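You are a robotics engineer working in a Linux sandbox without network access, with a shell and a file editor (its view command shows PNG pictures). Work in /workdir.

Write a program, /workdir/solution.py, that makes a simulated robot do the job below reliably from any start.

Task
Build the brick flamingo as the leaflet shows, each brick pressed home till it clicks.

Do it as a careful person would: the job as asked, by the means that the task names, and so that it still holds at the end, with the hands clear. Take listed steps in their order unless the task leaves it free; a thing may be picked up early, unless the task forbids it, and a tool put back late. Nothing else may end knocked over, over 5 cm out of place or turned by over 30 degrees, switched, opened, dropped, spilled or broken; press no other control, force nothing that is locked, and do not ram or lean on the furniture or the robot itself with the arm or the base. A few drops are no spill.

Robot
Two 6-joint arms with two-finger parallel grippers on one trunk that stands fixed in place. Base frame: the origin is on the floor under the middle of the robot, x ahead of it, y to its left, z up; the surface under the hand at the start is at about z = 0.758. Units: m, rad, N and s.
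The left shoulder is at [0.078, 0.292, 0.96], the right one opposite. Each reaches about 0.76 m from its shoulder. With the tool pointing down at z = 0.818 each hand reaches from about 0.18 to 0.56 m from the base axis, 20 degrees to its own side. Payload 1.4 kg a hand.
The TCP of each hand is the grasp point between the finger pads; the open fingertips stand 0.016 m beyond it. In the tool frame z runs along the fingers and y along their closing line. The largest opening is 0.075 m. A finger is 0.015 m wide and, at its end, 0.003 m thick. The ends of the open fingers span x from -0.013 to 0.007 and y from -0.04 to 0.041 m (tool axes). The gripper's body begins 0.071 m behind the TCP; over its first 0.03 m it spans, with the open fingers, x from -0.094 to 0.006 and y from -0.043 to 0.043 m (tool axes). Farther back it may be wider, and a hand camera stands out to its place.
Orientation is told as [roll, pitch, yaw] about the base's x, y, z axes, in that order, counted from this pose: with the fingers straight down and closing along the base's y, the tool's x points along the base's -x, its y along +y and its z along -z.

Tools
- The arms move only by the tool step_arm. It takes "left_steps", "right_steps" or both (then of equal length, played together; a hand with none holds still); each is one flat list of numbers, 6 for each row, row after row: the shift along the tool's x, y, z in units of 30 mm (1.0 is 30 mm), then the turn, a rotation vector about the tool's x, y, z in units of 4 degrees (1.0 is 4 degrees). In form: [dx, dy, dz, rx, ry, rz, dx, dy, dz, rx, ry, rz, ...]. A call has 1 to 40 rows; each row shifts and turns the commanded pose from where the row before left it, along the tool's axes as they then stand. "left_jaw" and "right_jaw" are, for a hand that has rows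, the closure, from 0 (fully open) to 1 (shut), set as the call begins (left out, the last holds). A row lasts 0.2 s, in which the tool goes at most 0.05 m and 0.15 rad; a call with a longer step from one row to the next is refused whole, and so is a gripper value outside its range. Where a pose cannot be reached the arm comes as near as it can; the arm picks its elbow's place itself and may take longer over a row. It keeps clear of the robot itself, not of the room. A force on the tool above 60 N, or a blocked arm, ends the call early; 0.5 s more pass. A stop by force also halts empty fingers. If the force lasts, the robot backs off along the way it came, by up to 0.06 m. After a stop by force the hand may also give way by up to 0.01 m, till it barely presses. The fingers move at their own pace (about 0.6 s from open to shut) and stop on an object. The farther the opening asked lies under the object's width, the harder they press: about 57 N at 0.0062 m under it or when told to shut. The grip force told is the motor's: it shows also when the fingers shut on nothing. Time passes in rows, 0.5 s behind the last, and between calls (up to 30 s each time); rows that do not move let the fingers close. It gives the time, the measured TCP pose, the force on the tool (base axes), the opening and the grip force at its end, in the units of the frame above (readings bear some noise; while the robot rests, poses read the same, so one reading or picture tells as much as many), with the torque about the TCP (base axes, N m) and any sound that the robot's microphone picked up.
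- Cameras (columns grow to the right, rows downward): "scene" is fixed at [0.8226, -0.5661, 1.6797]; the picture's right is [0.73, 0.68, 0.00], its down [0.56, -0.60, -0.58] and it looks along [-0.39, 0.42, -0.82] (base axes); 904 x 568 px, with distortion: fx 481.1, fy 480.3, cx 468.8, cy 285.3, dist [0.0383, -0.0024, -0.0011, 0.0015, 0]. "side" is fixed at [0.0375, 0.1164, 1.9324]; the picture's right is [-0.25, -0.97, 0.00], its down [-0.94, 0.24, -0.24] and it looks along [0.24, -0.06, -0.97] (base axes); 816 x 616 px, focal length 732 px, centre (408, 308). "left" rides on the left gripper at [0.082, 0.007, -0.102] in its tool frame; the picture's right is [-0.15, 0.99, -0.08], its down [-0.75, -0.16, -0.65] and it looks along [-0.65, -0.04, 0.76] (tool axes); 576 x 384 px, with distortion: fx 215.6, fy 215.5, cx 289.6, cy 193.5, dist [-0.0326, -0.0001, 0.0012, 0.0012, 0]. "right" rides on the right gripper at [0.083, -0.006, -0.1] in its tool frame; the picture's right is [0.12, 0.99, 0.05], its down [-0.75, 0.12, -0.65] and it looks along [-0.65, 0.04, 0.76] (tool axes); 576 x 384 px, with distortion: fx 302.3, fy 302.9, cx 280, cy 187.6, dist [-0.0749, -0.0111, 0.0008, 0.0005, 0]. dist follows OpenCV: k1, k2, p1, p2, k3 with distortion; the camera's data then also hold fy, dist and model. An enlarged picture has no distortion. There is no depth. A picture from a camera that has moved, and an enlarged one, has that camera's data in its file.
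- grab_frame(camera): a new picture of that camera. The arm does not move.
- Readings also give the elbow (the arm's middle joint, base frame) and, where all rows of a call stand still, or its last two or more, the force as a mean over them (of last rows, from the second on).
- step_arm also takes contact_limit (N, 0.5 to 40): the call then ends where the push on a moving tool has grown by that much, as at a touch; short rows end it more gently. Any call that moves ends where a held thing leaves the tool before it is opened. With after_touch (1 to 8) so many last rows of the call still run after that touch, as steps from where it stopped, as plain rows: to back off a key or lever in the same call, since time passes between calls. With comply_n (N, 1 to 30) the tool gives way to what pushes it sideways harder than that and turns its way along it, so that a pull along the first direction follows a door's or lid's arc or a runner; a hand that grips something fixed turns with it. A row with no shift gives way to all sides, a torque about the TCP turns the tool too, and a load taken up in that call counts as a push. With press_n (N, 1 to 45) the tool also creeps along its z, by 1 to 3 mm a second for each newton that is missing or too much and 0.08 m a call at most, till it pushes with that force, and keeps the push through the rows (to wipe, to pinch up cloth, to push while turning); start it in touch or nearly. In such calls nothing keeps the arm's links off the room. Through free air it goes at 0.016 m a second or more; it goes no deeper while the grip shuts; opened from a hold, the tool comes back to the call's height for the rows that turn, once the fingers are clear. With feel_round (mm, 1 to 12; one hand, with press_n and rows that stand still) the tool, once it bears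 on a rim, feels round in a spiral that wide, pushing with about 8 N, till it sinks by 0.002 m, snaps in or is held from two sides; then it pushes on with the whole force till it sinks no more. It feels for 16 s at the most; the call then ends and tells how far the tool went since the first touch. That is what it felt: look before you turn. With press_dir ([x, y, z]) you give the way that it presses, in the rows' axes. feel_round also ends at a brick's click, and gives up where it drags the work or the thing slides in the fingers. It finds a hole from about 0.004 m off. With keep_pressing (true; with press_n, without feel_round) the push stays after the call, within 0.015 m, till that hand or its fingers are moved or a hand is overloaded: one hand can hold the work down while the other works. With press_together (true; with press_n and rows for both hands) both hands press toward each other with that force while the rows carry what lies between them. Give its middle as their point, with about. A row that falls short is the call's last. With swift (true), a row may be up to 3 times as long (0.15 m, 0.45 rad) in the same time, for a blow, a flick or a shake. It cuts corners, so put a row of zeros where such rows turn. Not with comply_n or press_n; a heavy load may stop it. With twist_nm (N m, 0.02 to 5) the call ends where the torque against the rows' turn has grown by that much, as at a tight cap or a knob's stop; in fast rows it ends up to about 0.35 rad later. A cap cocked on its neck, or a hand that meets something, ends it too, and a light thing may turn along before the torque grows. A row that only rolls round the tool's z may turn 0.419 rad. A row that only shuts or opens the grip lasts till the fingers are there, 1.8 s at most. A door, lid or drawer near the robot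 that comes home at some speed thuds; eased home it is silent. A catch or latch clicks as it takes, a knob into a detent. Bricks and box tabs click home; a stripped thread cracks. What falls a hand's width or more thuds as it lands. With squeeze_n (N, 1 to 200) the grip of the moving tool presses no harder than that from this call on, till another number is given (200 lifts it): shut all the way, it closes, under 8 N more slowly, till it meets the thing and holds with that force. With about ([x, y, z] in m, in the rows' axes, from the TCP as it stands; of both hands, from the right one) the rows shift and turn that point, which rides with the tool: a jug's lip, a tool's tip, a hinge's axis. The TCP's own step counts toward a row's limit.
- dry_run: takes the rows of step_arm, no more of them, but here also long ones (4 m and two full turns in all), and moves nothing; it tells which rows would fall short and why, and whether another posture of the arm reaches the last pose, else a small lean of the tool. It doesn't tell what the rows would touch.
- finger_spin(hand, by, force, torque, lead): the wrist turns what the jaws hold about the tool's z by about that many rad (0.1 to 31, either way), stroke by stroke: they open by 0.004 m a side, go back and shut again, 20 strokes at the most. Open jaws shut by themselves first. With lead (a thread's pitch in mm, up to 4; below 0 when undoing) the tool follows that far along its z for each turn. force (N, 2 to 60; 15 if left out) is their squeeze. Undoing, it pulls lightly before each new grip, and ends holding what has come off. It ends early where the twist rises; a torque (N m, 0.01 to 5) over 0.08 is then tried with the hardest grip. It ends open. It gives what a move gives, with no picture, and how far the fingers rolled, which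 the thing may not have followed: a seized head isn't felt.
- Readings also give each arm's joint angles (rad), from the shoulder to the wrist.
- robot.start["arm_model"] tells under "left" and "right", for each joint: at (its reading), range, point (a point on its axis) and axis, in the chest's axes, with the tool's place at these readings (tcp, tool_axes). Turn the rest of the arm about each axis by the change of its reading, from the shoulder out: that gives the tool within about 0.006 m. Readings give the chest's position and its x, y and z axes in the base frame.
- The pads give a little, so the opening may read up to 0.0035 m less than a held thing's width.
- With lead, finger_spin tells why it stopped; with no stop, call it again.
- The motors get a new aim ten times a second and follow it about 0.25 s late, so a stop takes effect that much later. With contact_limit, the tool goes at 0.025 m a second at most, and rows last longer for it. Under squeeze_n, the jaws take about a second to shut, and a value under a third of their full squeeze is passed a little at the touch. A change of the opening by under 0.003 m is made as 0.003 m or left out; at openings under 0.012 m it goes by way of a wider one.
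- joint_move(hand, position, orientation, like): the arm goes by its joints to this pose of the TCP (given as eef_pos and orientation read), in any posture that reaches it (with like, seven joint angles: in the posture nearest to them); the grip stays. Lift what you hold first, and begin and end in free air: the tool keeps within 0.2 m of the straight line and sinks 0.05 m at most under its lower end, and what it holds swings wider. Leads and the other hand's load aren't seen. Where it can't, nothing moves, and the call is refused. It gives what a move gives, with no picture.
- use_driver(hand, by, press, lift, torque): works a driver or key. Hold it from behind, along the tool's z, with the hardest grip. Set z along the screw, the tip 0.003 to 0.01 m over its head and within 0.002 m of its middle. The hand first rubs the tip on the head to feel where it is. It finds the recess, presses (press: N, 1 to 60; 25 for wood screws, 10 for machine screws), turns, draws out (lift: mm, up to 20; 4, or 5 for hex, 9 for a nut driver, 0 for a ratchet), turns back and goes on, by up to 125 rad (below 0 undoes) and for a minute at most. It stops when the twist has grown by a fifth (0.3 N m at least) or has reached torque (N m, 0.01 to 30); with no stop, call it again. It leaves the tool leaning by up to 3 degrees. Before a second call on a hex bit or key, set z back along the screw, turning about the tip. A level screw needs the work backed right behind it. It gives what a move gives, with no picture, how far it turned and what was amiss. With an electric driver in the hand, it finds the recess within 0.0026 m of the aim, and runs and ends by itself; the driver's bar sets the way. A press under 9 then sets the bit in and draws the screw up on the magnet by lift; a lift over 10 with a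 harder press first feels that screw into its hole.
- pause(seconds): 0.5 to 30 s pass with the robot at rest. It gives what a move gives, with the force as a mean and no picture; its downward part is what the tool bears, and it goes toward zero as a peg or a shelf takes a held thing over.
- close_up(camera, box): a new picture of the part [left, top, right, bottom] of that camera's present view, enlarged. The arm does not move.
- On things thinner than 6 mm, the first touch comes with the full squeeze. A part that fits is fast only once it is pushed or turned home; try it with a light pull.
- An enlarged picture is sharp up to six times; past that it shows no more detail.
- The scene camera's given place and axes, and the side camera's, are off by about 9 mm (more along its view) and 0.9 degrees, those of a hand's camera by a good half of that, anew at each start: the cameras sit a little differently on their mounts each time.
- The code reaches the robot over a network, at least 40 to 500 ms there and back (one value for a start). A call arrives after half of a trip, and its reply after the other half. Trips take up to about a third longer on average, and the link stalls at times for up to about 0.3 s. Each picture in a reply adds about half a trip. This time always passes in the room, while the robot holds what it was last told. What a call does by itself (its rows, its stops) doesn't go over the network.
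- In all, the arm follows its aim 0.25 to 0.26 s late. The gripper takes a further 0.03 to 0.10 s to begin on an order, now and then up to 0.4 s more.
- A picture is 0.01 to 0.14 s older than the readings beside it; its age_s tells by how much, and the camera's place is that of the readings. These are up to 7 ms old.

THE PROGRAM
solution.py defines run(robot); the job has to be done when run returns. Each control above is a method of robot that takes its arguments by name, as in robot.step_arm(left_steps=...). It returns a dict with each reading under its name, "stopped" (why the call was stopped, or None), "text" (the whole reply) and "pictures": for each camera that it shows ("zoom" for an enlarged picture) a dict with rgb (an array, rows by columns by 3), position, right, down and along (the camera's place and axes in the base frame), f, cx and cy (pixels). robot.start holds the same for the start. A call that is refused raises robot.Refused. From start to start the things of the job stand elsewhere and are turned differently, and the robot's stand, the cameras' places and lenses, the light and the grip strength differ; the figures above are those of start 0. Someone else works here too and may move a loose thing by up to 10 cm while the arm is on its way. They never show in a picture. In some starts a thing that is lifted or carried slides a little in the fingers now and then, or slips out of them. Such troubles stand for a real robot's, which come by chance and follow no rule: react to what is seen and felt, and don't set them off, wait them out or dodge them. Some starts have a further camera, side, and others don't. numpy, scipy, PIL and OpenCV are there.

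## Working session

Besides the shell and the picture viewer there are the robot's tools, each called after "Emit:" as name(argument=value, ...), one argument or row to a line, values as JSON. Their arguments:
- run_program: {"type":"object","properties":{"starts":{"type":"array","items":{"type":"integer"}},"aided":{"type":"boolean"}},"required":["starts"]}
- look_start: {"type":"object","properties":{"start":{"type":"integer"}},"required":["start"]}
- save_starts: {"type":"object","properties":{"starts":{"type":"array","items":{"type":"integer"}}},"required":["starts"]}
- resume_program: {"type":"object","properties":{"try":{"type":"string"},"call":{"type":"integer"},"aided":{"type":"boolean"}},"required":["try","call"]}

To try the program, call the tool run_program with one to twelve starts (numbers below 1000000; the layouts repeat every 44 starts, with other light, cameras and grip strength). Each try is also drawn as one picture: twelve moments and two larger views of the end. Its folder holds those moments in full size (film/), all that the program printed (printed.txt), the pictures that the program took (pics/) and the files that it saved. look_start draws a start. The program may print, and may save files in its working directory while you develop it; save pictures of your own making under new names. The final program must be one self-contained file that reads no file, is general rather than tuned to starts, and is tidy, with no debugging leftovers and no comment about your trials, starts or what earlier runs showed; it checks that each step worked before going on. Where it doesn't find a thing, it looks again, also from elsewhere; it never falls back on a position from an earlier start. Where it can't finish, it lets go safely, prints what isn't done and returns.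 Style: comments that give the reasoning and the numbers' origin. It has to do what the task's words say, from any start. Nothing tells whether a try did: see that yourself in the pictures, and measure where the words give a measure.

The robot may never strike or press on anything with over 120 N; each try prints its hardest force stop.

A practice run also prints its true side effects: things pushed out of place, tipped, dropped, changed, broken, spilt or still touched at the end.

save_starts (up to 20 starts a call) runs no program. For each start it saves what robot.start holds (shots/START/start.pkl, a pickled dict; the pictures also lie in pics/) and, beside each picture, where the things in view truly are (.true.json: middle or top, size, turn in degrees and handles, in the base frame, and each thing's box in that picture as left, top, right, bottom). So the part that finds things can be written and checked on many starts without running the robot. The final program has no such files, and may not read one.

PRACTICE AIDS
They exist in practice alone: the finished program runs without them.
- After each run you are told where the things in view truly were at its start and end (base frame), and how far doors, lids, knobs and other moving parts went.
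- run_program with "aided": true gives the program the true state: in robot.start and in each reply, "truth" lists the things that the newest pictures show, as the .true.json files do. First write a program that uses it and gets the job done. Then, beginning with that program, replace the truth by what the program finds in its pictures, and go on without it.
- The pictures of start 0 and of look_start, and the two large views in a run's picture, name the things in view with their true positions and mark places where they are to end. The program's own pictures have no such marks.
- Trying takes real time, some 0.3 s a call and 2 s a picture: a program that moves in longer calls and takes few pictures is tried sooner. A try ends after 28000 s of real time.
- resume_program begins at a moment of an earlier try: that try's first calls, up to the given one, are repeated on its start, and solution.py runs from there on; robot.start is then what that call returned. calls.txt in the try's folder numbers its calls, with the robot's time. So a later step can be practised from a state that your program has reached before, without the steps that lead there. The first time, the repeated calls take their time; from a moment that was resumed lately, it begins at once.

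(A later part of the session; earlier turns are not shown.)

View /tmp/a.png

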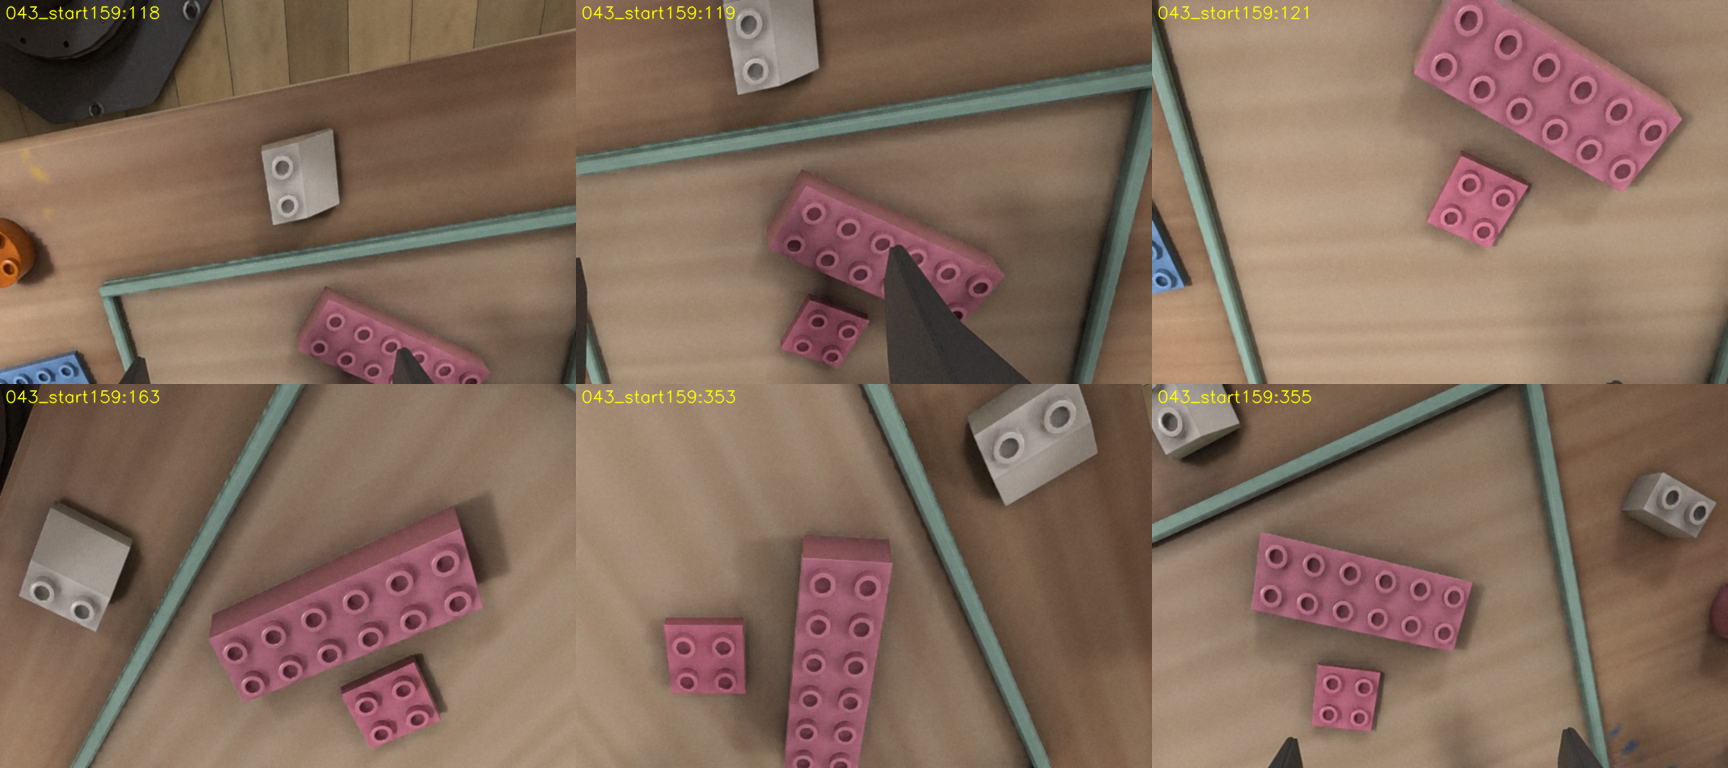

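```bash
cd /workdir && cat src/k_build.py
```

```text
from j_join import *


# ----------------------------------------------------------------------------
# Picking up, putting down and pressing on
# ----------------------------------------------------------------------------

PATIENCE = 20             # so many rounds of work may pass before the next brick is on
# The steps whose bricks carry no other.
TOPS = [step for step, (shape, _) in enumerate(FLAMINGO) if shape in (GREEN_PLATE, WHITE_SLOPE, RED_SLOPE, PINK_PLATE)]


class Builder(Lookout):
    def __init__(self, robot):
        super().__init__(robot)
        self.route = self.taken_at = None       # of the brick in hand

    def reach_for(self, arm, brick, grip, span):
        """Bring the open hand to a loose brick. Someone may have moved that
        meanwhile, so it is looked at from above and again from close by."""
        bench, shape, planned = self.bench, brick.shape, brick.pose

        def hindrance(T):
            return cluttered(bench, apply(T @ grip, arm.hull(*sweep(span))))

        foreseen = hindrance(planned)
        bench.tried.append(planned @ grip)
        self.go_near(arm, arm.above(planned @ grip, approach_height(planned @ grip)), span + 2 * FINGER_ROOM)
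        place, radius = planned[:3, 3], shape.reach + 25 * MM
        picture = arm.look(ball(place, radius), 1.0)
        self.take_in(picture, place, radius + 40 * MM, brick)
        if brick not in bench.loose:
            self.last_seen = place
            raise Interrupted(f"the {shape.name} is no longer there")
        goal, first, brick.approached = brick.pose @ grip, not brick.approached, True
        bench.chart_round(brick, picture, clear_part(arm, picture))
        keep("approach", n=arm.robot.n, before=foreseen, after=hindrance(brick.pose))  # DEV
        if off_by(shape, inv(planned) @ brick.pose) > 12 * MM or arm.ease(goal) < -0.02 \
                or first and hindrance(brick.pose) > foreseen + 2:
            trace("   hindrance", foreseen, hindrance(brick.pose))  # DEV
            if first:
                bench.tried.pop()
            raise Interrupted(f"the {shape.name} lies otherwise than was thought")
        arm.glide(arm.above(goal, LIFT), shift(z=3 * MM) @ goal)
        # Seen between the fingertips, the brick is placed free of the arm's errors.
        picture = arm.look(around(shape, brick.pose, 7 * MM), 1.0)
        fit = locate_brick(picture, shape, brick.pose, 6 * MM)
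        seen = arm.camera @ fit.pose
        trace("   down", fit.score, (seen - brick.pose)[:3, 3] / MM, (arm.pose - seen @ grip)[:3, 3] / MM)  # DEV
        if fit.score < 0.4:
            raise Interrupted(f"the {shape.name} is not between the fingers")
        brick.pose = frame(brick.pose[:3, :3], seen[:3, 3])
        arm.settle(brick.pose @ grip, 1.2 * MM)
        trace("   settled", (arm.pose - brick.pose @ grip)[:3, 3] / MM)  # DEV

    def pick(self, route):
        bench, arm, brick, grip, shape = self.bench, route.arm, route.brick, route.grip, route.brick.shape
        width, span = Grips(shape, [route.square, grip]).width
        trace("pick", arm.hand, shape.name, brick.pose[:3, 3] / MM, "lean", Grips(shape, [grip]).lean / DEG, "twist", Grips(shape, [grip]).skew[0] / DEG, "pad", Grips(shape, [grip]).pad[0] / MM, arm.kin.inverse(brick.pose @ grip))  # DEV
        self.reach_for(arm, brick, grip, span)
        # The fingers shut gently at first: a tray whose rim they squeezed along with the brick
        # would swing round. Where they meet one, they try again, up to 2.7 mm under the brick's top.
        most = max(shape.height - 2.7 * MM - tip_height(route.square), 0)
        for higher in np.linspace(0, most, int(most / (2 * MM)) + 1):
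            if higher:
                arm.grip(span + 2 * FINGER_ROOM)
                arm.settle(shift(z=higher) @ brick.pose @ grip, 0.8 * MM)
            elif (arm.pose - brick.pose @ grip)[2, 3] > shape.height / 4 + 1.5 * MM:
                break                            # they have come down on something
            arm.send([arm.read] * 5, 10 * MM, gap=0, squeeze_n=2)
            trace("   gently", arm.gap / MM, (arm.pose - brick.pose @ grip)[:3, 3] / MM)  # DEV
            if arm.gap < span + 4 * MM:
                arm.grip(0)
                break
        if not width - 4 * MM < arm.gap < width + 3.5 * MM:
            bench.tried += [arm.pose] * 2        # a touch leaves less doubt than a picture
            raise Interrupted(f"the fingers did not shut on the sides of the {shape.name}")
        bench.loose.remove(brick)
        self.route, self.taken_at = route, arm.pose
        arm.held, brick.pose = brick, inv(shift(z=higher) @ route.square)
        arm.glide(arm.above(arm.pose, 45 * MM))

    @staticmethod
    def check_hold(arm):
        """Measure how the brick sits in the fingers, where it may have slid or
        turned; tells whether it was seen."""
        brick = arm.held
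        if arm.gap < 8 * MM:
            raise Interrupted(f"the {brick.shape.name} slipped out")
        picture = arm.look(around(brick.shape, arm.pose @ brick.pose, 13 * MM), 1.0)
        slips = [shift(*PAD + 7 * MM * depth * EZ) @ turn([0, 10 * DEG * pitch, 0]) @ shift(*-PAD)
                 @ brick.pose @ spin(EZ, 12 * DEG * twist)
                 for pitch, depth, twist in sorted(lattice(range(-4, 5), [0, 1], range(-4, 5)), key=norm)
                 if not twist or abs(pitch) + depth < 2]
        fit = best_fit((locate_brick(picture, brick.shape, arm.pose @ slip, 10 * MM) for slip in slips), 0.62)
        trace("   hold", fit.score, mmdeg(inv(brick.pose) @ arm.mount @ fit.pose), arm.gap / MM)  # DEV
        keep("hold", n=arm.robot.n, shape=brick.shape.name, pose=fit.pose, mount=arm.mount, gap=arm.gap)  # DEV
        if fit.score > 0.42:
            brick.pose = arm.mount @ fit.pose
        return fit.score > 0.42

    def put_down(self, arm, spot):
        brick = arm.held
        trace("put", arm.hand, brick.shape.name, spot[:3, 3] / MM, yaw_of(spot) / DEG)  # DEV
        self.bench.tried.append(spot @ inv(brick.pose))
        self.go_near(arm, arm.above(spot @ inv(brick.pose), 45 * MM))
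        if not self.check_hold(arm) or arm.ease(spot @ inv(brick.pose)) < -0.02:
            raise Interrupted(f"the {brick.shape.name} has turned in the fingers")
        # The arm is soft enough to stop harmlessly on a tray's floor, 5 mm higher.
        self.land(arm, spot @ inv(brick.pose))
        trace("   landed", mmdeg(inv(spot) @ arm.pose @ brick.pose))  # DEV
        if (arm.pose @ brick.pose - spot)[2, 3] > 10 * MM:
            paint(self.bench.clutter, apply(spot, brick.shape.sole), 1)
            raise Interrupted("something lies where the brick was to be put down")
        self.bench.tried.pop()
        self.leave(arm)

    def put_back(self, arm):
        trace("put back")  # DEV
        self.bench.tried.append(self.taken_at)
        self.go_near(arm, arm.above(self.taken_at, 45 * MM))
        self.land(arm, self.taken_at)
        self.leave(arm)

    @staticmethod
    def land(arm, goal):
        """Go down to goal and rest lightly on what is there."""
        commands = arm.leading(arm.kin.inverse(straight_way(arm.pose, goal)))
        arm.send(commands + [commands[-1] + TOUCH * arm.bearing(goal, apply(goal, PAD))], 10 * MM)

    @staticmethod
    def draw(arm, move):
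        """Move along the table, resting lightly on what is under the fingertips."""
        way = straight_way(arm.pose, shift(*move) @ arm.pose)
        arm.send([command + TOUCH * arm.bearing(T, apply(T, PAD))
                  for command, T in zip(arm.leading(arm.kin.inverse(way)), way)], 8 * MM)
        arm.send([arm.read], 10 * MM)

    def rake(self, brick, arm, hook, move):
        trace("rake", arm.hand, brick.shape.name, brick.pose[:3, 3] / MM, move / MM, arm.kin.inverse(brick.pose @ hook))  # DEV
        self.reach_for(arm, brick, shift(z=HOVER) @ hook, RAKE_GAP - 2 * FINGER_ROOM)
        self.land(arm, brick.pose @ hook)
        trace("   hooked", (arm.pose - brick.pose @ hook)[:3, 3] / MM)  # DEV
        self.draw(arm, move)
        self.bench.tried.append(arm.pose)
        brick.pose = shift(*move) @ brick.pose
        self.last_seen = brick.pose[:3, 3]
        self.leave_brick(arm, brick.shape, inv(hook), 0)
        self.inspect(self.last_seen, brick)

    def let_go(self, arm, room, rise):
        """Open the jaws by room and lift the hand off; rise() tells how far the work has
        come along. What clings to a finger is set down and let go once more, and
        rocking the hand frees a fingertip that is jammed between studs."""
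        low, gap, tip = arm.pose, arm.gap + room, shift(z=16 * MM)
        for strokes in (0, 0, 10, 10, 20):
            arm.grip(gap)
            rocking = [shift(z=0.7 * MM * (k % 10)) @ low @ tip @ spin(EY, (-1) ** k * 12 * DEG) @ inv(tip)
                       for k in range(strokes)]
            arm.glide(*rocking, arm.above(low, LIFT), step=8 * MM)
            if rise() < LIFT / 3:
                return
            trace("   CLINGS")  # DEV
            arm.glide(low, step=8 * MM)
            arm.grip(gap - room - 6 * MM)
            self.land(arm, low)
        raise GiveUp("a brick sticks to the fingers")

    def leave_brick(self, arm, shape, held, room):
        """Let go of a loose brick that lies at held in the tool's frame."""
        place = arm.pose @ held

        def rise():
            picture = arm.look(around(shape, arm.pose @ held, 20 * MM), 1.0)
            guesses = [place] + [arm.pose @ shift(y=side * room / 2) @ held for side in (-1, 1)]
            fit = best_fit((locate_brick(picture, shape, guess, 12 * MM) for guess in guesses), 0.65)
            trace("   left brick", fit.score, mmdeg(inv(place) @ arm.camera @ fit.pose))  # DEV
            return (arm.camera @ fit.pose - place)[2, 3] if fit.score > 0.5 else 0

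        self.let_go(arm, room, rise)

    def leave(self, arm):
        brick = arm.held
        arm.send([arm.read], 10 * MM)            # opened under a load, the hand would lunge
        self.bench.loose.append(Brick(brick.shape, resting(arm.pose @ brick.pose)))
        arm.held = None
        self.leave_brick(arm, brick.shape, brick.pose, 2 * FINGER_ROOM)

    def attach(self, arm, slot):
        bench, shape, step = self.bench, arm.held.shape, len(self.bench.built)
        trace("attach", arm.hand, shape.name, arm.kin.inverse(bench.plate @ slot @ inv(arm.held.pose)), "lean", Grips(shape, [inv(arm.held.pose)]).lean[0] / DEG)  # DEV
        bench.tried.append(bench.plate @ slot @ inv(arm.held.pose))
        joining = Joining(bench, arm, slot)
        self.travel(arm, joining.tool_for(1, LIFT))
        if not self.check_hold(arm):
            raise Interrupted(f"the {shape.name} is not seen in the fingers")
        try:
            rest = joining.run()
        except self.mishaps as why:
            if not joining.caught and arm.clicks == joining.clicks:
                raise
            trace("   let go, caught:", why)  # DEV
            rest = joining.unloaded()            # carried off, the brick would take the model along
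        arm.send([rest], 10 * MM)
        arm.held, self.last_seen = None, arm.pose[:3, 3]
        if joining.home:
            bench.built = FLAMINGO[:step + 1]
        # Among the plate's studs there is little room to open.
        self.let_go(arm, 5 * MM if shape is GREEN_PLATE else 2 * FINGER_ROOM, lambda: self.model_rise(arm))
        if not joining.home:
            self.press_home(arm, step, joining.clicks)
        bench.built, bench.tried, self.last_seen = FLAMINGO[:step + 1], [], None

    def model_rise(self, arm):
        bench = self.bench
        fit = recognise_build(arm.look(apply(bench.plate, BASE.corners)), bench.table, bench.built, bench.plate)
        trace("   left", fit and mmdeg(inv(bench.plate) @ arm.camera @ fit.pose))  # DEV
        return (arm.camera @ fit.pose - bench.plate)[2, 3] if fit else 0

    def seating(self, arm, step):
        """How high this step's brick sits over its place, now that the hand has left it."""
        bench, (shape, slot) = self.bench, FLAMINGO[step]
        picture = arm.look(ball((bench.plate @ slot)[:3, 3], 48 * MM), 1.0)
        rough = best_fit((locate_level(picture, FLAMINGO[:step + 1] + bench.built[step + 1:], bench.plate, radius)
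                          for radius in (6 * MM, 13 * MM)), 0.7).pose
        fits = {height: Fit(picture, FLAMINGO[:step] + [(shape, slot @ shift(z=height))] + bench.built[step + 1:], rough)
                for height in np.arange(0, 4.5, 0.7) * MM}
        scores = {height: fit.outline.score(fit.pose, fit.outline.part == step) for height, fit in fits.items()}
        height = max(fits, key=lambda height: scores[height] + fits[height].score)
        trace("   seating", height / MM, list(scores.values()), fits[height].score)  # DEV
        if min(scores[height], fits[height].score) < 0.4:
            raise Interrupted(f"the {shape.name} has not stayed on its studs")
        bench.plate = upright(picture.camera @ fits[height].pose @ slot) @ inv(slot)
        return height

    def push_studs(self, arms, step, force, aside=0):
        """Press on a brick of the model with the fingertips."""
        bench, (shape, slot) = self.bench, FLAMINGO[step]
        along = np.clip(apply(inv(slot), push_point(step, aside))[0], *shape.studs.centres[[0, -1], 0])
        touches, relief = stud_touches(shape, along), bench.relief(parts=bench.built[:step] + bench.built[step + 1:])
        costs = np.array([fitting_cost(arm, touches, step, bench, relief)[0] - (arm is self.active) for arm in arms])
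        if not np.isfinite(costs.min()):
            raise Interrupted(f"the top of the {shape.name} is out of reach")
        which, index = cheapest(costs)
        arm, touch, place = arms[which], touches.frames[index], bench.plate @ slot
        self.travel(arm, arm.above(place @ touch, 20 * MM), STUD_GAP)
        # A brick that sits askew is found by itself; one that the tower hides, by the tower.
        picture = arm.look(ball(place[:3, 3], 48 * MM), 1.0)
        groups = [(shape, np.eye(4))], [(part, inv(slot) @ T) for part, T in bench.built]
        fit = best_fit((locate_level(picture, parts, place, radius) for radius in (5 * MM, 12 * MM) for parts in groups), 0.65)
        trace("   top seen", fit.score, len(set(fit.outline.part)), mmdeg(inv(place) @ picture.camera @ fit.pose))  # DEV
        if fit.score > 0.5:
            place = upright(picture.camera @ fit.pose)
        goal = place @ touch
        arm.glide(goal)
        arm.settle(goal, 1.5 * MM)
        trace("   top settled", step, arm.hand, costs.min(), touches.lean[index] / DEG, mmdeg(inv(goal) @ arm.pose))  # DEV
        clicks = arm.clicks  # DEV
        landed = arm.sent + arm.kin.inverse(shift(z=-3 * MM) @ arm.pose) - arm.joints
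        arm.push(landed, force, apply(place, along * EX))
        trace("   top press", force, arm.clicks - clicks, mmdeg(inv(goal) @ arm.pose))  # DEV
        arm.glide(arm.above(arm.pose, 20 * MM), step=8 * MM)

    def press_home(self, arm, step, clicks):
        """For a brick that had to be let go before it was seen and heard to go home."""
        for force, aside in PUSHES[1:]:
            if self.seating(arm, step) < STUD_HEIGHT / 2 and arm.clicks > clicks:
                return
            self.push_studs([arm], step, force, aside)
        if self.seating(arm, step) > MM:
            raise Interrupted(f"the {FLAMINGO[step][0].name} would not go home")

    def deliver(self, arm):
        """Take the held brick to the model, or to a spot from which it can go on."""
        bench, brick, route = self.bench, arm.held, self.route
        if not self.check_hold(arm):
            return self.put_back(arm)
        fitting, stopping = route.fitting(arm, Grips(brick.shape, [inv(brick.pose)]))[:, 0], np.zeros(0)
        if fitting.min() > REGRIP + 2:
            stopping = route.stopping(arm, Grips(brick.shape, like_turns(brick.shape) @ inv(brick.pose)))
        trace("deliver", fitting, stopping.min(initial=np.inf))  # DEV
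        if stopping.min(initial=np.inf) + 1 < fitting.min():
            spot, way = cheapest(stopping)
            return self.put_down(arm, route.spots[spot] @ like_turns(brick.shape)[way])
        if not np.isfinite(fitting.min()):
            return self.put_back(arm)
        planned = bench.plate
        if not self.check_build(arm):
            self.find_build()
        if off_by(BASE, inv(planned) @ bench.plate) > 15 * MM:
            raise Interrupted("the model has moved")
        return self.attach(arm, FLAMINGO[len(bench.built)][1] @ brick.shape.turns[fitting.argmin()])

    def slide_plate(self, move):
        """Draw the plate along the table; tells whether a hand can do that."""
        bench, grips, relief = self.bench, plate_grips(), self.bench.relief(parts=self.bench.built[1:])
        costs = np.array([sum(taking_cost(arm, grips, shift(*share * move) @ bench.plate, relief, bench) for share in (0, 1))
                          for arm in self.arms])
        if not np.isfinite(costs.min()):
            return False
        which, index = cheapest(costs)
        arm, grip, gap = self.arms[which], grips.frames[index], grips.width[index] + 3 * MM
        trace("slide", move / MM, arm.hand, costs.min(), grips.pad[index] / MM, grips.lean[index] / DEG)  # DEV
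        bench.tried.append(bench.plate @ grip)
        self.travel(arm, arm.above(bench.plate @ grip, LIFT), gap)
        arm.glide(shift(z=9 * MM) @ bench.plate @ grip)
        fit = locate(arm.look(apply(bench.plate, BASE.corners)), bench.built, bench.plate, 7 * MM)
        trace("   over plate", fit.score, mmdeg(inv(bench.plate) @ arm.camera @ fit.pose))  # DEV
        if fit.score > 0.5:
            goal = upright(arm.camera @ fit.pose) @ grip
            arm.settle(shift(z=8 * MM) @ goal, 1.2 * MM)
            self.land(arm, goal)
            trace("   on plate", mmdeg(inv(goal) @ arm.pose))  # DEV
            # Shut any farther, fingertips that have landed on top of the studs would wedge between two.
            arm.grip(grips.width[index] - 4 * MM)
            trace("   pinched", arm.gap / MM, mmdeg(inv(goal) @ arm.pose))  # DEV
            self.draw(arm, move)
            bench.plate = shift(*move) @ bench.plate
        self.let_go(arm, gap - arm.gap, lambda: self.model_rise(arm))
        if not self.check_build(arm):
            self.find_build()
        trace("   slid to", bench.plate[:3, 3] / MM, yaw_of(bench.plate) / DEG)  # DEV
        self.choose_facing()
        return True

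    def choose_facing(self):
        """The bare plate looks the same turned round, so the flamingo may face either way."""
        bench, options = self.bench, []
        for bench.plate in bench.plate @ BASE.turns[:2 if len(bench.built) == 1 else 1]:
            reliefs = ((step, bench.relief(bench.loose, parts=FLAMINGO[:step])) for step in range(1, len(FLAMINGO)))
            costs = [min(fitting_cost(arm, GRIPS[FLAMINGO[step][0]], step, bench, relief).min() for arm in self.arms)
                     for step, relief in reliefs]
            trace("facing", np.array(costs))  # DEV
            options.append((np.minimum(costs, 50).sum(), bench.plate))
        bench.plate = min(options, key=lambda option: option[0])[1]

    def make_room(self, urgency=1):
        """Bring the plate within easy reach, and move bricks that are in its way
        or that the model would wall in. Tells whether anything was done."""
        move, clearings = best_slide(self.bench, self.arms, urgency)
        for route in clearings if move.any() else walled_in(self.bench, self.arms):
            if np.isfinite(route.plan()):
                trace("clearing")  # DEV
                self.pick(route)
                self.deliver(route.arm)
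                return True
        return move.any() and self.slide_plate(move)

    def fetch(self):
        """Pick up a brick for the next step of the leaflet and deliver it."""
        bench = self.bench
        shape, *later = (shape for shape, _ in FLAMINGO[len(bench.built):])
        # A brick that went missing may lie in the way, so it is sought even if a like one is at hand.
        self.search([shape] + later * (self.last_seen is not None), self.last_seen)
        self.last_seen, options = None, []
        for brick in sorted((brick for brick in bench.loose if brick.shape is shape),
                            key=lambda brick: norm((brick.pose - bench.plate)[:3, 3])):
            route = Route(bench, self.arms, brick)
            options.append((route.plan(), route))
            if options[-1][0] < REGRIP + 1:
                break
        if not options:
            raise GiveUp(f"no {shape.name} was found")
        cost, route = min(options, key=lambda option: option[0])
        trace("plan", [option[0] for option in options])  # DEV
        raking = best_rake(bench, self.arms, route.brick)
        if raking:
            self.rake(route.brick, *raking)
        elif np.isfinite(cost):
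            self.pick(route)
            self.deliver(route.arm)
        elif not any(self.make_room(urgency) for urgency in (2, 5, 20, 100)):
            raise GiveUp(f"the {shape.name} cannot be brought to its place")

    def recover(self):
        """After something went wrong, get the hand clear."""
        arm = self.active
        if arm is None:
            return
        if arm.held and arm.gap < 8 * MM:
            arm.held, self.last_seen = None, arm.pose[:3, 3]
        if not arm.held:
            arm.send([arm.read] * 2, 10 * MM, gap=arm.gap + 5 * MM)
        arm.glide(arm.above(arm.pose, LIFT))

    @contextlib.contextmanager
    def attempt(self):
        try:
            yield
        except self.mishaps as why:
            trace("INTERRUPTED", why)  # DEV
            with contextlib.suppress(*self.mishaps):
                self.recover()

    def add_brick(self):
        """Work till one more brick is on the model."""
        bench, step = self.bench, len(self.bench.built)
        for count in range(PATIENCE):
            checkpoint(self)  # DEV
            with self.attempt():
                if not self.surveyed:
                    self.survey()
                    self.choose_facing()
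                elif self.active and self.active.held:
                    self.route.renew()
                    self.deliver(self.active)
                elif count > PATIENCE / 2 or not self.make_room():
                    self.fetch()
            if len(bench.built) > step:
                trace("BUILT", step)  # DEV
                return
        raise GiveUp("too many attempts failed")

    @property
    def fast_joints(self):
        return sum(arm.clicks - arm.pops for arm in self.arms)

    def firm_up(self):
        """Pressing one brick on can spring another's joint. The tops are then pressed
        once more, and all bricks under them with them. Tells whether all are fast."""
        # Two joints that spring at once make one sound, so after a pop the count alone won't do.
        due, sure = len(FLAMINGO) - 1, not any(arm.pops for arm in self.arms)
        # Two bricks share the top plate's load, so the later rounds press over each of them in turn.
        for force, aside in (26, 0), (38, -8), (38, 8), (42, 0):
            checkpoint(self)  # DEV
            trace("firm up", sure, self.fast_joints, due)  # DEV
            if sure and self.fast_joints >= due:
                break
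            due, sure = max(due, self.fast_joints), True
            with self.attempt():
                self.check_build(self.nearer_arm(self.bench.plate[:3, 3]))
            for step in TOPS[::-1]:
                with self.attempt():
                    self.push_studs(self.arms, step, force, aside)
            self.withdraw()
        return self.fast_joints >= due

    def withdraw(self):
        """Leave nothing in the fingers and nothing touched."""
        arm = self.active
        with contextlib.suppress(*self.mishaps):
            if arm and arm.held:
                self.put_back(arm)
        for _ in range(3):
            with self.attempt():
                if self.active:
                    self.park(self.active)

    def build(self):
        try:
            while len(self.bench.built) < len(FLAMINGO):
                self.add_brick()
        except GiveUp as why:
            left = ", ".join(shape.name for shape, _ in FLAMINGO[len(self.bench.built):])
            print(f"Not finished, as {why}. Still to go on: {left}.")
            return
        finally:
            self.withdraw()
        if not self.firm_up():
            print("All bricks are on, but a joint may be loose: not every one was heard to click home.")


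def run(robot):
    Builder(robot).build()
```

```bash
cd /workdir && cat src/e_arm.py src/g_bench.py
```

```text
from d_find import *


# ----------------------------------------------------------------------------
# An arm with its hand camera
# ----------------------------------------------------------------------------

WIDEST = 75 * MM
ROW_UNITS = np.repeat([30 * MM, 4 * DEG], 3)
# Measured on the arm: how far each joint trails its command while it slides
# (rad), and how hard it pushes for a given lead (N m / rad).
FRICTION = np.array([4.3, 14, 9, 6, 7, 8]) * 1e-3
STIFFNESS = np.array([80, 80, 80, 10, 10, 10])
# Drawn in and 0.25 m over the table, the hand is clear of everything on it.
HOME = np.array([0, -0.08, 0.13, -0.2, 0, 0])
# The middle of what the camera sees past the fingers lies this far off the tool's z.
CLEAR_VIEW = 21 * DEG
# Middle and half size of the beam that carries the arms, of a shoulder and of the mast, from pictures.
TRUNK = np.array([[(0, 0, 0.83), (0.16, 0.432, 0.03)], [(0, 0.3, 1), (0.115, 0.045, 0.2)],
                  [(0, 0, 1.3), (0.03, 0.03, 0.45)]])
KEEP_OFF = 20 * MM        # the robot refuses to go much nearer to itself


class Interrupted(Exception):
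    """A step did not go as planned; look again and plan anew."""


def zoom_box(data, points, margin):
    """The part of a camera's view that shows these points (in the camera's frame)."""
    size = np.array(np.shape(data["rgb"])[1::-1], float)
    lens = np.array([[data["f"], 0, data["cx"]], [0, data.get("fy", data["f"]), data["cy"]], [0, 0, 1]])
    ahead = np.c_[np.clip(points[:, :2] / np.maximum(points[:, 2:], 1e-3), -1.4, 1.4), np.ones(len(points))]
    pixels = cv2.projectPoints(ahead, np.zeros(3), np.zeros(3), lens,
                               np.array(data.get("dist", np.zeros(5)), float))[0][:, 0]
    low, high = np.clip(pixels.min(0), 0, size), np.clip(pixels.max(0), 0, size)
    half = size * np.clip(margin * ((high - low) / size).max(), 1 / 6, 1) / 2
    middle = np.clip((low + high) / 2, half, size - half)
    return [float(v) for v in np.r_[middle - half, middle + half]]


def ball(middle, radius):
    return middle + radius * np.vstack([np.eye(3), -np.eye(3)])


def around(shape, T, margin):
    return np.vstack([ball(corner, margin) for corner in apply(T, shape.corners)])


def near_trunk(points):
    """For each point, from 0 where it keeps off the robot's trunk to 1 where it touches."""
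    near, out = points[..., 0] < TRUNK[0, 1, 0] + KEEP_OFF, np.zeros(points.shape[:-1])
    beyond = np.maximum(np.abs(np.abs(points[near])[:, None] - TRUNK[:, 0]) - TRUNK[:, 1], 0)
    out[near] = np.maximum(1 - np.linalg.norm(beyond, axis=-1).min(-1) / KEEP_OFF, 0)
    return out


class FixedCamera:
    def __init__(self, robot, name):
        self.robot, self.name, self.lens = robot, name, robot.start["pictures"][name]
        self.camera = told_frame(self.lens)

    def look(self, points, margin=1.0):
        box = zoom_box(self.lens, apply(inv(self.camera), points), margin)
        return picture_from(self.robot.close_up(camera=self.name, box=box)["pictures"]["zoom"], self.camera)


class Arm:
    """Poses are true ones: the readings corrected by the joints' zero errors."""

    def __init__(self, robot, hand):
        self.robot, self.hand, self.side = robot, hand, 1 if hand == "left" else -1
        self.model, self.chest = robot.start["arm_model"][hand], np.array(robot.start["chest position"])
        self.told = self.kin = Kinematics(self.model, self.chest)     # as the robot reckons, and as calibrated
        self.range = self.kin.limits.T + [[0.02], [-0.02]]
        self.range[0, 2] = 9 * DEG - self.kin.fore_angle      # the elbow stays short of straight
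        self.offsets, self.sounds = np.zeros(6), []
        self.note(robot.start)
        self.first = self.sent = self.read     # the joint angles at the start, and the commanded ones
        self.adrift = False                    # whether a stop has moved that command
        self.lens = robot.start["pictures"][hand]
        self.mount = inv(self.pose) @ told_frame(self.lens)
        self.glare = np.mean(picture_from(self.lens).legible < 1)     # the share of its picture that is burnt out
        self.held = None                       # a Brick, with its pose in the tool's frame

    def note(self, reply):
        rotation = Rotation.from_euler("xyz", reply[self.hand + "_orientation"]).as_matrix()
        # The pose is told in finer steps than the joint angles are.
        self.read = self.told.inverse(frame(rotation, reply[self.hand + "_eef_pos"]) @ FINGERS_DOWN)
        self.gap, self.posture = reply[self.hand + "_finger_gap"], list(reply[self.hand + "_joint angles"])
        # A joint clicks as it goes home, and pops as it springs.
        self.sounds += re.findall("click|pop", str(reply.get("heard")))
        self.clicks, self.pops = self.sounds.count("click"), self.sounds.count("pop")
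        if reply.get("heard") and reply["heard"] != "click": trace("   HEARD", reply["heard"])  # DEV
        self.force = np.array(reply.get(self.hand + "_mean force", reply[self.hand + "_wrist_force"]))  # DEV
        self.reply = reply  # DEV

    @property
    def joints(self):
        return self.read + self.offsets

    @property
    def pose(self):
        return self.kin.forward(self.joints)

    @property
    def camera(self):
        return self.pose @ self.mount

    def ease(self, T):
        """How far (rad) the joints stay from their limits, and the elbow from
        straight, at a tool pose or a stack of them; negative out of reach."""
        q = self.kin.inverse(T) - self.offsets
        room = np.minimum(q - self.kin.limits[:, 0], self.kin.limits[:, 1] - q).min(-1)
        # Near a straight elbow or a wrist bent right aside, small steps of the
        # tool need large ones of the joints.
        return np.minimum.reduce([room, (q[..., 2] + self.kin.fore_angle - 10 * DEG) / 2,
                                  65 * DEG - np.abs(q[..., 4])])

    def hull(self, *gaps):
        """Points on the underside of the hand as it goes between these openings."""
        inner, outer = min(gaps) / 2, max(gaps) / 2
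        z, far, thick = np.array(Finger.SECTIONS[::-1]).T * MM
        points = []
        for level in np.array([16, 9, 1, -9, -22, -40]) * MM:
            back, across = np.interp(level, z, far), np.linspace(inner, outer + np.interp(level, z, thick), 2 + (level > 0))
            points.append(lattice(np.linspace(back, 7 * MM, int(-back / (15 * MM)) + 2), [*-across, *across], [level]))
        wide = max(50 * MM, outer + 30 * MM)
        return np.vstack(points + [
            lattice([-0.085], [-wide, -inner, inner, wide], [-0.046]),                     # finger carriers
            lattice(np.linspace(-0.1, 0.012, 5), np.linspace(-wide, wide, 5), [-0.06]),    # rack
            lattice([-0.1, 0.012], [-0.05, 0, 0.05], [-0.09]),
            lattice([-0.13, 0.0], [-0.04, 0.04], [-0.14, -0.21]),                          # wrist motors
            self.mount[:3, 3] - np.outer([0.03, 0.055], EX),                               # camera stalk
            apply(self.mount, lattice([-0.016, 0.016], [-0.016, 0.016], [-0.028, 0.003]))])

    def bulk(self, *gaps):
        """The same from the present opening on, and with what the hand holds."""
        load = [apply(self.held.pose, self.held.shape.sole)] if self.held else []
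        return np.vstack([self.hull(self.gap, *gaps)] + load)

    def above(self, T, height):
        """The pose that far over T, or as far as the arm gets; beside the trunk, aslant."""
        rises = height * lattice([0, 0.3, 0.6], [0], [1])
        rise = rises[near_trunk(apply(T, self.bulk()) + rises[:, None]).max(1).argmin()]
        poses = np.array([shift(*share * rise) @ T for share in np.linspace(1, 0, 12)])
        return poses[np.minimum(self.ease(poses), 0.01).argmax()]

    def send(self, commands, step, gap=None, **options):
        """Go through these commanded joint angles in rows of about step metres."""
        path = [self.sent]
        for command in np.clip(commands, *self.range):
            probes = self.kin.forward(np.linspace(path[-1], command, 7))
            pace = max(max(norm(v[:3]) / step, norm(v[3:]) / min(4 * step, 0.13))
                       for v in map(to_twist, inv(probes[:-1]) @ probes[1:]))
            path.extend(np.linspace(path[-1], command, int(6 * pace) + 2)[1:])
        aims = self.told.forward(np.array(path))
        rows = np.array([to_twist(T) / ROW_UNITS for T in inv(aims[:-1]) @ aims[1:]])
        if gap is not None:
            options[self.hand + "_jaw"] = float(np.clip(1 - gap / WIDEST, 0, 1))
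            options.setdefault("squeeze_n", 200)           # lifts an earlier limit
        for first in range(0, len(rows), 40):
            options[self.hand + "_steps"] = rows[first:first + 40].ravel().tolist()
            reply = self.robot.step_arm(**options)
            self.note(reply)
            trouble = reply["stopped"] or [key for key in reply if "out of reach" in key]
            if trouble:
                self.sent, self.adrift = self.read, True
                raise Interrupted(f"the {self.hand} arm stopped: {trouble}")
        self.sent = path[-1]

    def leading(self, path):
        """Commands for a path of true joint angles: each joint leads by its friction."""
        commands, before, lead = [], self.joints, np.zeros(6)
        for q in path:
            moves = np.abs(q - before) > 0.2 * FRICTION
            lead, before = np.where(moves, np.sign(q - before) * FRICTION, lead), np.where(moves, q, before)
            commands.append(q - self.offsets + lead)
        return commands

    def follow(self, path, step=35 * MM, **options):
        self.send(self.leading(path), step, **options)

    def glide(self, *poses, step=12 * MM, **options):
        """Take the tool along straight lines through these poses."""
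        self.follow(self.kin.inverse(straight_way(self.pose, *poses)), step, **options)

    def bearing(self, T, point):
        """The extra lead of the joints for each newton of pushing down at a
        point. Shared out like this, it neither tilts nor shifts the soft hand."""
        return self.kin.torques(self.kin.inverse(T), point, -EZ) / STIFFNESS

    def push(self, rest, force, point):
        """Press down for a moment, from and back to the command rest. This has to fit in one
        call, as one that ends under a heavy load counts as blocked. A push in
        which a joint springs, often the one that has just clicked, is repeated."""
        for force in np.linspace(force, max(force, 0.7 * force + 13), 3):
            deep, clicks, pops = rest + force * self.bearing(self.pose, point), self.clicks, self.pops
            twist = to_twist(inv(self.told.forward(rest)) @ self.told.forward(deep))
            try:
                self.send([rest, deep, deep, deep, rest], max(7 * MM, norm(twist[:3]) / 14, norm(twist[3:]) / 56))
            except Interrupted as why:       # the jolt of a brick that snaps home can set off the force stop
                trace("   push stopped", why)  # DEV
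                self.send([self.read], 10 * MM)
            if self.pops == pops or self.clicks - clicks > self.pops - pops and self.sounds[-1] == "click":
                return
            trace("   push again")  # DEV

    def grip(self, gap):
        self.send([self.sent] * 2, 10 * MM, gap)

    def settle(self, T, tolerance):
        """Nudge the joints that friction left short till the tool is at T."""
        for _ in range(4):
            if norm((self.pose - T)[:3, 3]) < tolerance:
                break
            miss, lead = self.kin.inverse(T) - self.joints, self.sent - self.read
            push = np.sign(miss) * np.maximum(np.sign(miss) * lead, 0.6 * FRICTION) + miss
            self.send([self.read + np.where(np.abs(miss) > 0.12 * FRICTION, push, lead)], 10 * MM)

    def anchor(self):
        """Rows count from the commanded pose, which is unknown after a stop;
        a joint move to where the hand is sets it anew."""
        aim = self.told.forward(self.read)
        angles = Rotation.from_matrix((aim @ FINGERS_DOWN)[:3, :3]).as_euler("xyz")
        try:
            reply = self.robot.joint_move(hand=self.hand, position=aim[:3, 3].tolist(),
                                          orientation=angles.tolist(), like=self.posture)
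        except self.robot.Refused as why:
            trace("anchor refused", why)  # DEV
            return
        self.sent, self.adrift = self.read, False
        self.note(reply)

    def look(self, points, margin=1.1):
        """A hand-camera picture, enlarged round these points of the room."""
        box = zoom_box(self.lens, apply(inv(self.camera), points), margin)
        data = self.robot.close_up(camera=self.hand, box=box)["pictures"]["zoom"]
        return picture_from(data, self.camera, [(Jaws(self.gap), inv(self.mount))])

    def find_fingers(self):
        """Measure how the camera sits on the hand from the open fingers' outline."""
        parts = [(Jaws(self.gap), np.eye(4))]
        picture = self.look(apply(self.pose, parts[0][0].edges(None)[0]), 1.25)
        picture.screens = []
        told = inv(self.mount)
        guesses = [Outline(picture, parts, shift(z=depth) @ told).slide(shift(z=depth) @ told, 16 * MM, 4)
                   for depth in np.arange(-24, 25, 2) * MM]
        fits = (Fit(picture, parts, guess, prior=(told, belief(5 * MM, 0.5 * DEG)), blur=6)
                for _, guess in sorted(guesses, key=lambda guess: -guess[0]))
        fit = best_fit(fits, 1.0)
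        trace(self.hand, "fingers", fit.score, to_twist(told @ inv(fit.pose)) / np.repeat([MM, DEG], 3))  # DEV
        # The long edges alone, with the tips missed, would score two thirds.
        if fit.score > 0.85:
            self.mount = inv(fit.pose)
        return fit.score > 0.85
from f_calib import *


# ----------------------------------------------------------------------------
# What stands on the table, and the room that a hand needs
# ----------------------------------------------------------------------------

CELL = 1.25 * MM                # of the maps of the work area
MAP_SIZE = np.round((WORK_AREA[1] - WORK_AREA[0]) / CELL).astype(int)
CLUTTER_HEIGHT = 15 * MM        # tray rims, pencils and the like
# Room taken by the gripper's rack and motor (tool axes), from its data sheet and pictures.
GRIPPER_BODY = Convex(lattice([-0.11, 0.014], [-0.075, 0.075], [-0.3, -0.04]))


def cells_of(points):
    return np.rint((points[..., :2] - WORK_AREA[0]) / CELL).astype(np.int32)


def read_map(chart, points):
    cells = np.clip(cells_of(points), 0, MAP_SIZE - 1)
    return chart[cells[..., 1], cells[..., 0]]


def blank_map(value=0, kind=np.uint8):
    return np.full(MAP_SIZE[::-1], value, kind)


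def paint(chart, corners, value, margin=0.0):
    hull = cv2.convexHull(cells_of(corners))
    cv2.fillConvexPoly(chart, hull, value)
    if margin:
        cv2.polylines(chart, [hull], True, value, int(2 * margin / CELL))
    return chart


def tidied(mask, cracks, specks):
    """The mask without the cracks, and then the specks, under so many cells wide."""
    closed = cv2.morphologyEx(mask, cv2.MORPH_CLOSE, np.ones((cracks, cracks)))
    return cv2.morphologyEx(closed, cv2.MORPH_OPEN, np.ones((specks, specks)))


def without_dabs(mask, size):
    """Marks under this size are paint on the table, or shadows."""
    _, labels, boxes, _ = cv2.connectedComponentsWithStats(mask)
    return mask * (boxes[:, 2:4].max(1) * CELL >= size)[labels]


def tint_edges(rgb, width):
    """Wood grain and shadows change the brightness; things change the hue, too."""
    tint = 1.15 * np.log(rgb + 10) - np.log(rgb.mean(2, keepdims=True) + 10)
    return np.uint8(cv2.morphologyEx(tint, cv2.MORPH_GRADIENT, np.ones((width, width))).max(2) > 0.085)


def places_of(rows, columns, height):
    """The points of the room over a block of a map's cells."""
    y, x = np.mgrid[rows, columns] * CELL
    return np.float32(np.dstack([x, y, 0 * x]) + np.r_[WORK_AREA[0], height])


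def distance_map(taken):
    return cv2.distanceTransform(np.uint8(taken == 0), cv2.DIST_L2, 5) * CELL


def clearance(relief, poses, points):
    """For each pose, how high the lowest of the points stays over what lies under it."""
    placed = apply(poses, points)
    return (placed[..., 2] - read_map(relief, placed)).min(-1)


def hidden(relief, eyes, target):
    """For each eye, whether something higher than a brick stands between it and the target."""
    sight = np.linspace(target, eyes, 40)
    behind = np.maximum(sight[..., 2], target[2] + 35 * MM) < read_map(relief, sight)
    return (behind | (near_trunk(sight) > 0.4)).any(0)


def clear_part(arm, picture):
    """A mask of the pixels at which a hand's camera sees past the hand."""
    pixels = lattice(*[np.arange(2, n, 4) for n in picture.size[::-1]])[:, ::-1]
    ahead = apply(arm.mount, picture.rays(pixels))
    clear = picture.inside(pixels, 4)
    for solid in (Jaws(arm.gap), GRIPPER_BODY):
        clear &= ~solid.hides(ahead, arm.mount[:3, 3])
    return cv2.resize(cv2.erode(np.uint8(clear).reshape(len(range(2, picture.size[1], 4)), -1), np.ones((5, 5))),
                      tuple(picture.size))


def find_leaflet(views, table):
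    """The leaflet as a staircase of boxes. It is an A3 sheet that leans back on
    a stand, and it is where the pictures are paler inside such a rim than outside."""
    half, height, slope = 0.21, 0.297, 65 * DEG

    def rim(inset):
        points = np.vstack([lattice([inset, height - inset], np.linspace(-0.18, 0.18, 8), [0]),
                            lattice(np.linspace(0.03, 0.26, 6), [inset - half, half - inset], [0])])
        return np.float32(apply(spin(EY, -slope), points))

    def contrast(stands):
        total = 0
        for picture, clear in views:
            pale = np.log(10 + cv2.morphologyEx(picture.smooth(0.8).min(2), cv2.MORPH_CLOSE, np.ones((5, 5))))
            inner, outer = (picture.project(apply(np.float32(inv(picture.camera) @ stands), rim(inset)))
                            for inset in (12 * MM, -12 * MM))
            total += (np.clip(sample(pale, inner) - sample(pale, outer), -0.25, 0.25)
                      * sample(clear, inner) * sample(clear, outer)).sum(1)
        return total

    stands = np.array([shift(*place) for place in lattice(np.arange(0.44, 0.8, 0.01), np.arange(-0.3, 0.3, 0.012), [table])])
    rows = [stands @ spin(EZ, yaw * DEG) for yaw in range(-30, 31, 3)]
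    scores = np.array([contrast(row) for row in rows])
    stand = np.vstack(rows)[scores.argmax()]
    trace("leaflet", stand[:2, 3] / MM, yaw_of(stand) / DEG, scores.max(), scores[:, np.linalg.norm(stands[:, :3, 3] - stand[:3, 3], axis=1) > 0.05].max())  # DEV
    return [apply(stand, lattice([(top - 0.02) / np.tan(slope), 0.25], [-half - 0.01, half + 0.01], [top]))
            for top in np.arange(0.02, 0.29, 0.02)]


class Brick:
    def __init__(self, shape, pose):
        self.shape, self.pose = shape, pose
        self.approached = False                # whether its sides have been seen from between the fingers


class Bench:
    """What is known about the table."""

    def __init__(self):
        self.table = 0.758                     # the robot's data give it to a centimetre
        self.plate = None
        self.built = FLAMINGO[:1]
        self.loose = []
        self.tried = []                        # tool poses that have not got the present step done
        self.clutter, self.seen_closely = blank_map(), blank_map()
        self.eyes, self.seen_from = [], blank_map()     # the camera place behind each mapped cell
        self.top = blank_map(1)                # where there surely is table underneath
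        # Till the table is surveyed, the hands stay high and near the robot.
        self.fixed = [lattice([0, 1], [-1, 1], [self.table + 0.09]), lattice([0.58, 1], [-1, 1], [self.table + 0.35])]

    def things(self, without=(), parts=None, plate=None):
        """(shape, frame) of the loose bricks and the model; other parts or another plate show what is to come."""
        plate = self.plate if plate is None else plate
        things = [(brick.shape, brick.pose) for brick in self.loose if brick not in without]
        if plate is not None:
            things += [(shape, plate @ slot) for shape, slot in (self.built if parts is None else parts)]
        return things

    def relief(self, without=(), margin=0.0, parts=None, plate=None):
        """A map of the heights of everything known."""
        solids = self.fixed + [solid for shape, T in self.things(without, parts, plate) for solid in shape.solids(T)]
        chart = blank_map(self.table, np.float32)
        for corners in sorted(solids, key=lambda corners: corners[:, 2].max()):
            paint(chart, corners, float(corners[:, 2].max()), margin)
        return chart

    def chart(self, views):
        """Map the leaflet and the low clutter from wide pictures, each with its clear part."""
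        places = places_of(*map(slice, MAP_SIZE[::-1]), self.table + 6 * MM)
        nearest = blank_map(9, np.float32)
        colours = np.zeros(places.shape, np.float32)  # DEV
        for picture, clear in views:
            ahead = apply(np.float32(inv(picture.camera)), places)
            pixels, distance = picture.project(ahead), np.linalg.norm(ahead, axis=2)
            better = (distance < nearest) & (sample(clear, pixels) > 0)
            edges = tint_edges(sample(picture.smooth(0.8), pixels), 5)
            nearest[better], self.clutter[better], self.seen_from[better] = distance[better], edges[better], len(self.eyes)
            colours[better] = sample(picture.smooth(0.8), pixels)[better] + 10  # DEV
            self.eyes.append(picture.camera[:3, 3])
        self.fixed = find_leaflet(views, self.table)
        keep("chart", colours=np.uint8(np.clip(colours - 10, 0, 255)))  # DEV

    def chart_round(self, brick, picture, clear):
        """Map more finely, from a close picture, what the fingers would meet beside a brick."""
        corners = cells_of(brick.pose[:3, 3] + np.outer([-1, 1], brick.shape.reach + 32 * MM))
        block = tuple(slice(*ends) for ends in np.clip(corners, 0, MAP_SIZE).T[::-1])
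        ahead = apply(inv(picture.camera), places_of(*block, brick.pose[2, 3] + 10 * MM))
        pixels, cell = picture.project(ahead), CELL * picture.f / ahead[..., 2].mean()

        def hidden_by(things, margin):
            mask = np.zeros_like(clear)
            for shape, T in things:
                outline = picture.project(np.vstack(shape.solids(inv(picture.camera) @ T))).clip(-9999, 9999)
                cv2.fillConvexPoly(mask, cv2.convexHull(np.int32(outline)), 1)
            return cv2.dilate(sample(mask, pixels), np.ones((2 * round(margin / CELL) + 1,) * 2))

        own, others = hidden_by([(brick.shape, brick.pose)], 2.5 * MM), hidden_by(self.things([brick]), 8 * MM)
        seen = sample(clear, pixels) & ~others & ~own
        found = without_dabs(tidied(tint_edges(sample(picture.smooth(cell / 2), pixels), 3) & seen, 7, 3), 28 * MM)
        seen |= paint(blank_map(), apply(brick.pose, brick.shape.corners), 1, 2.5 * MM)[block]
        self.clutter[block] = np.where(seen, found, self.clutter[block])
        self.seen_closely[block] |= seen

    def take_stock(self):
        """Bricks and plate will move, so they come off the clutter map. The
        table is convex, so it lies under everything between them."""
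        things, covered = self.things(), blank_map()
        for shape, T in things:
            eye, corners = self.eyes[read_map(self.seen_from, T[:3, 3])], np.vstack(shape.solids(T))
            shadow = eye + (corners - eye) * (self.table + 6 * MM - eye[2]) / (corners[:, 2:] - eye[2])
            paint(covered, shadow, 1, 9 * MM)
        self.clutter = np.where(self.seen_closely, self.clutter, without_dabs(tidied(self.clutter & ~covered, 5, 7), 18 * MM))
        self.top = paint(blank_map(), np.vstack([apply(T, shape.sole) for shape, T in things]), 1)

    def free_room(self, relief):
        """A map of the distance to the nearest thing or the table's known end."""
        return distance_map((relief > self.table + MM) | (self.clutter > 0)
                            | (distance_map(self.top) > 10 * MM))
```

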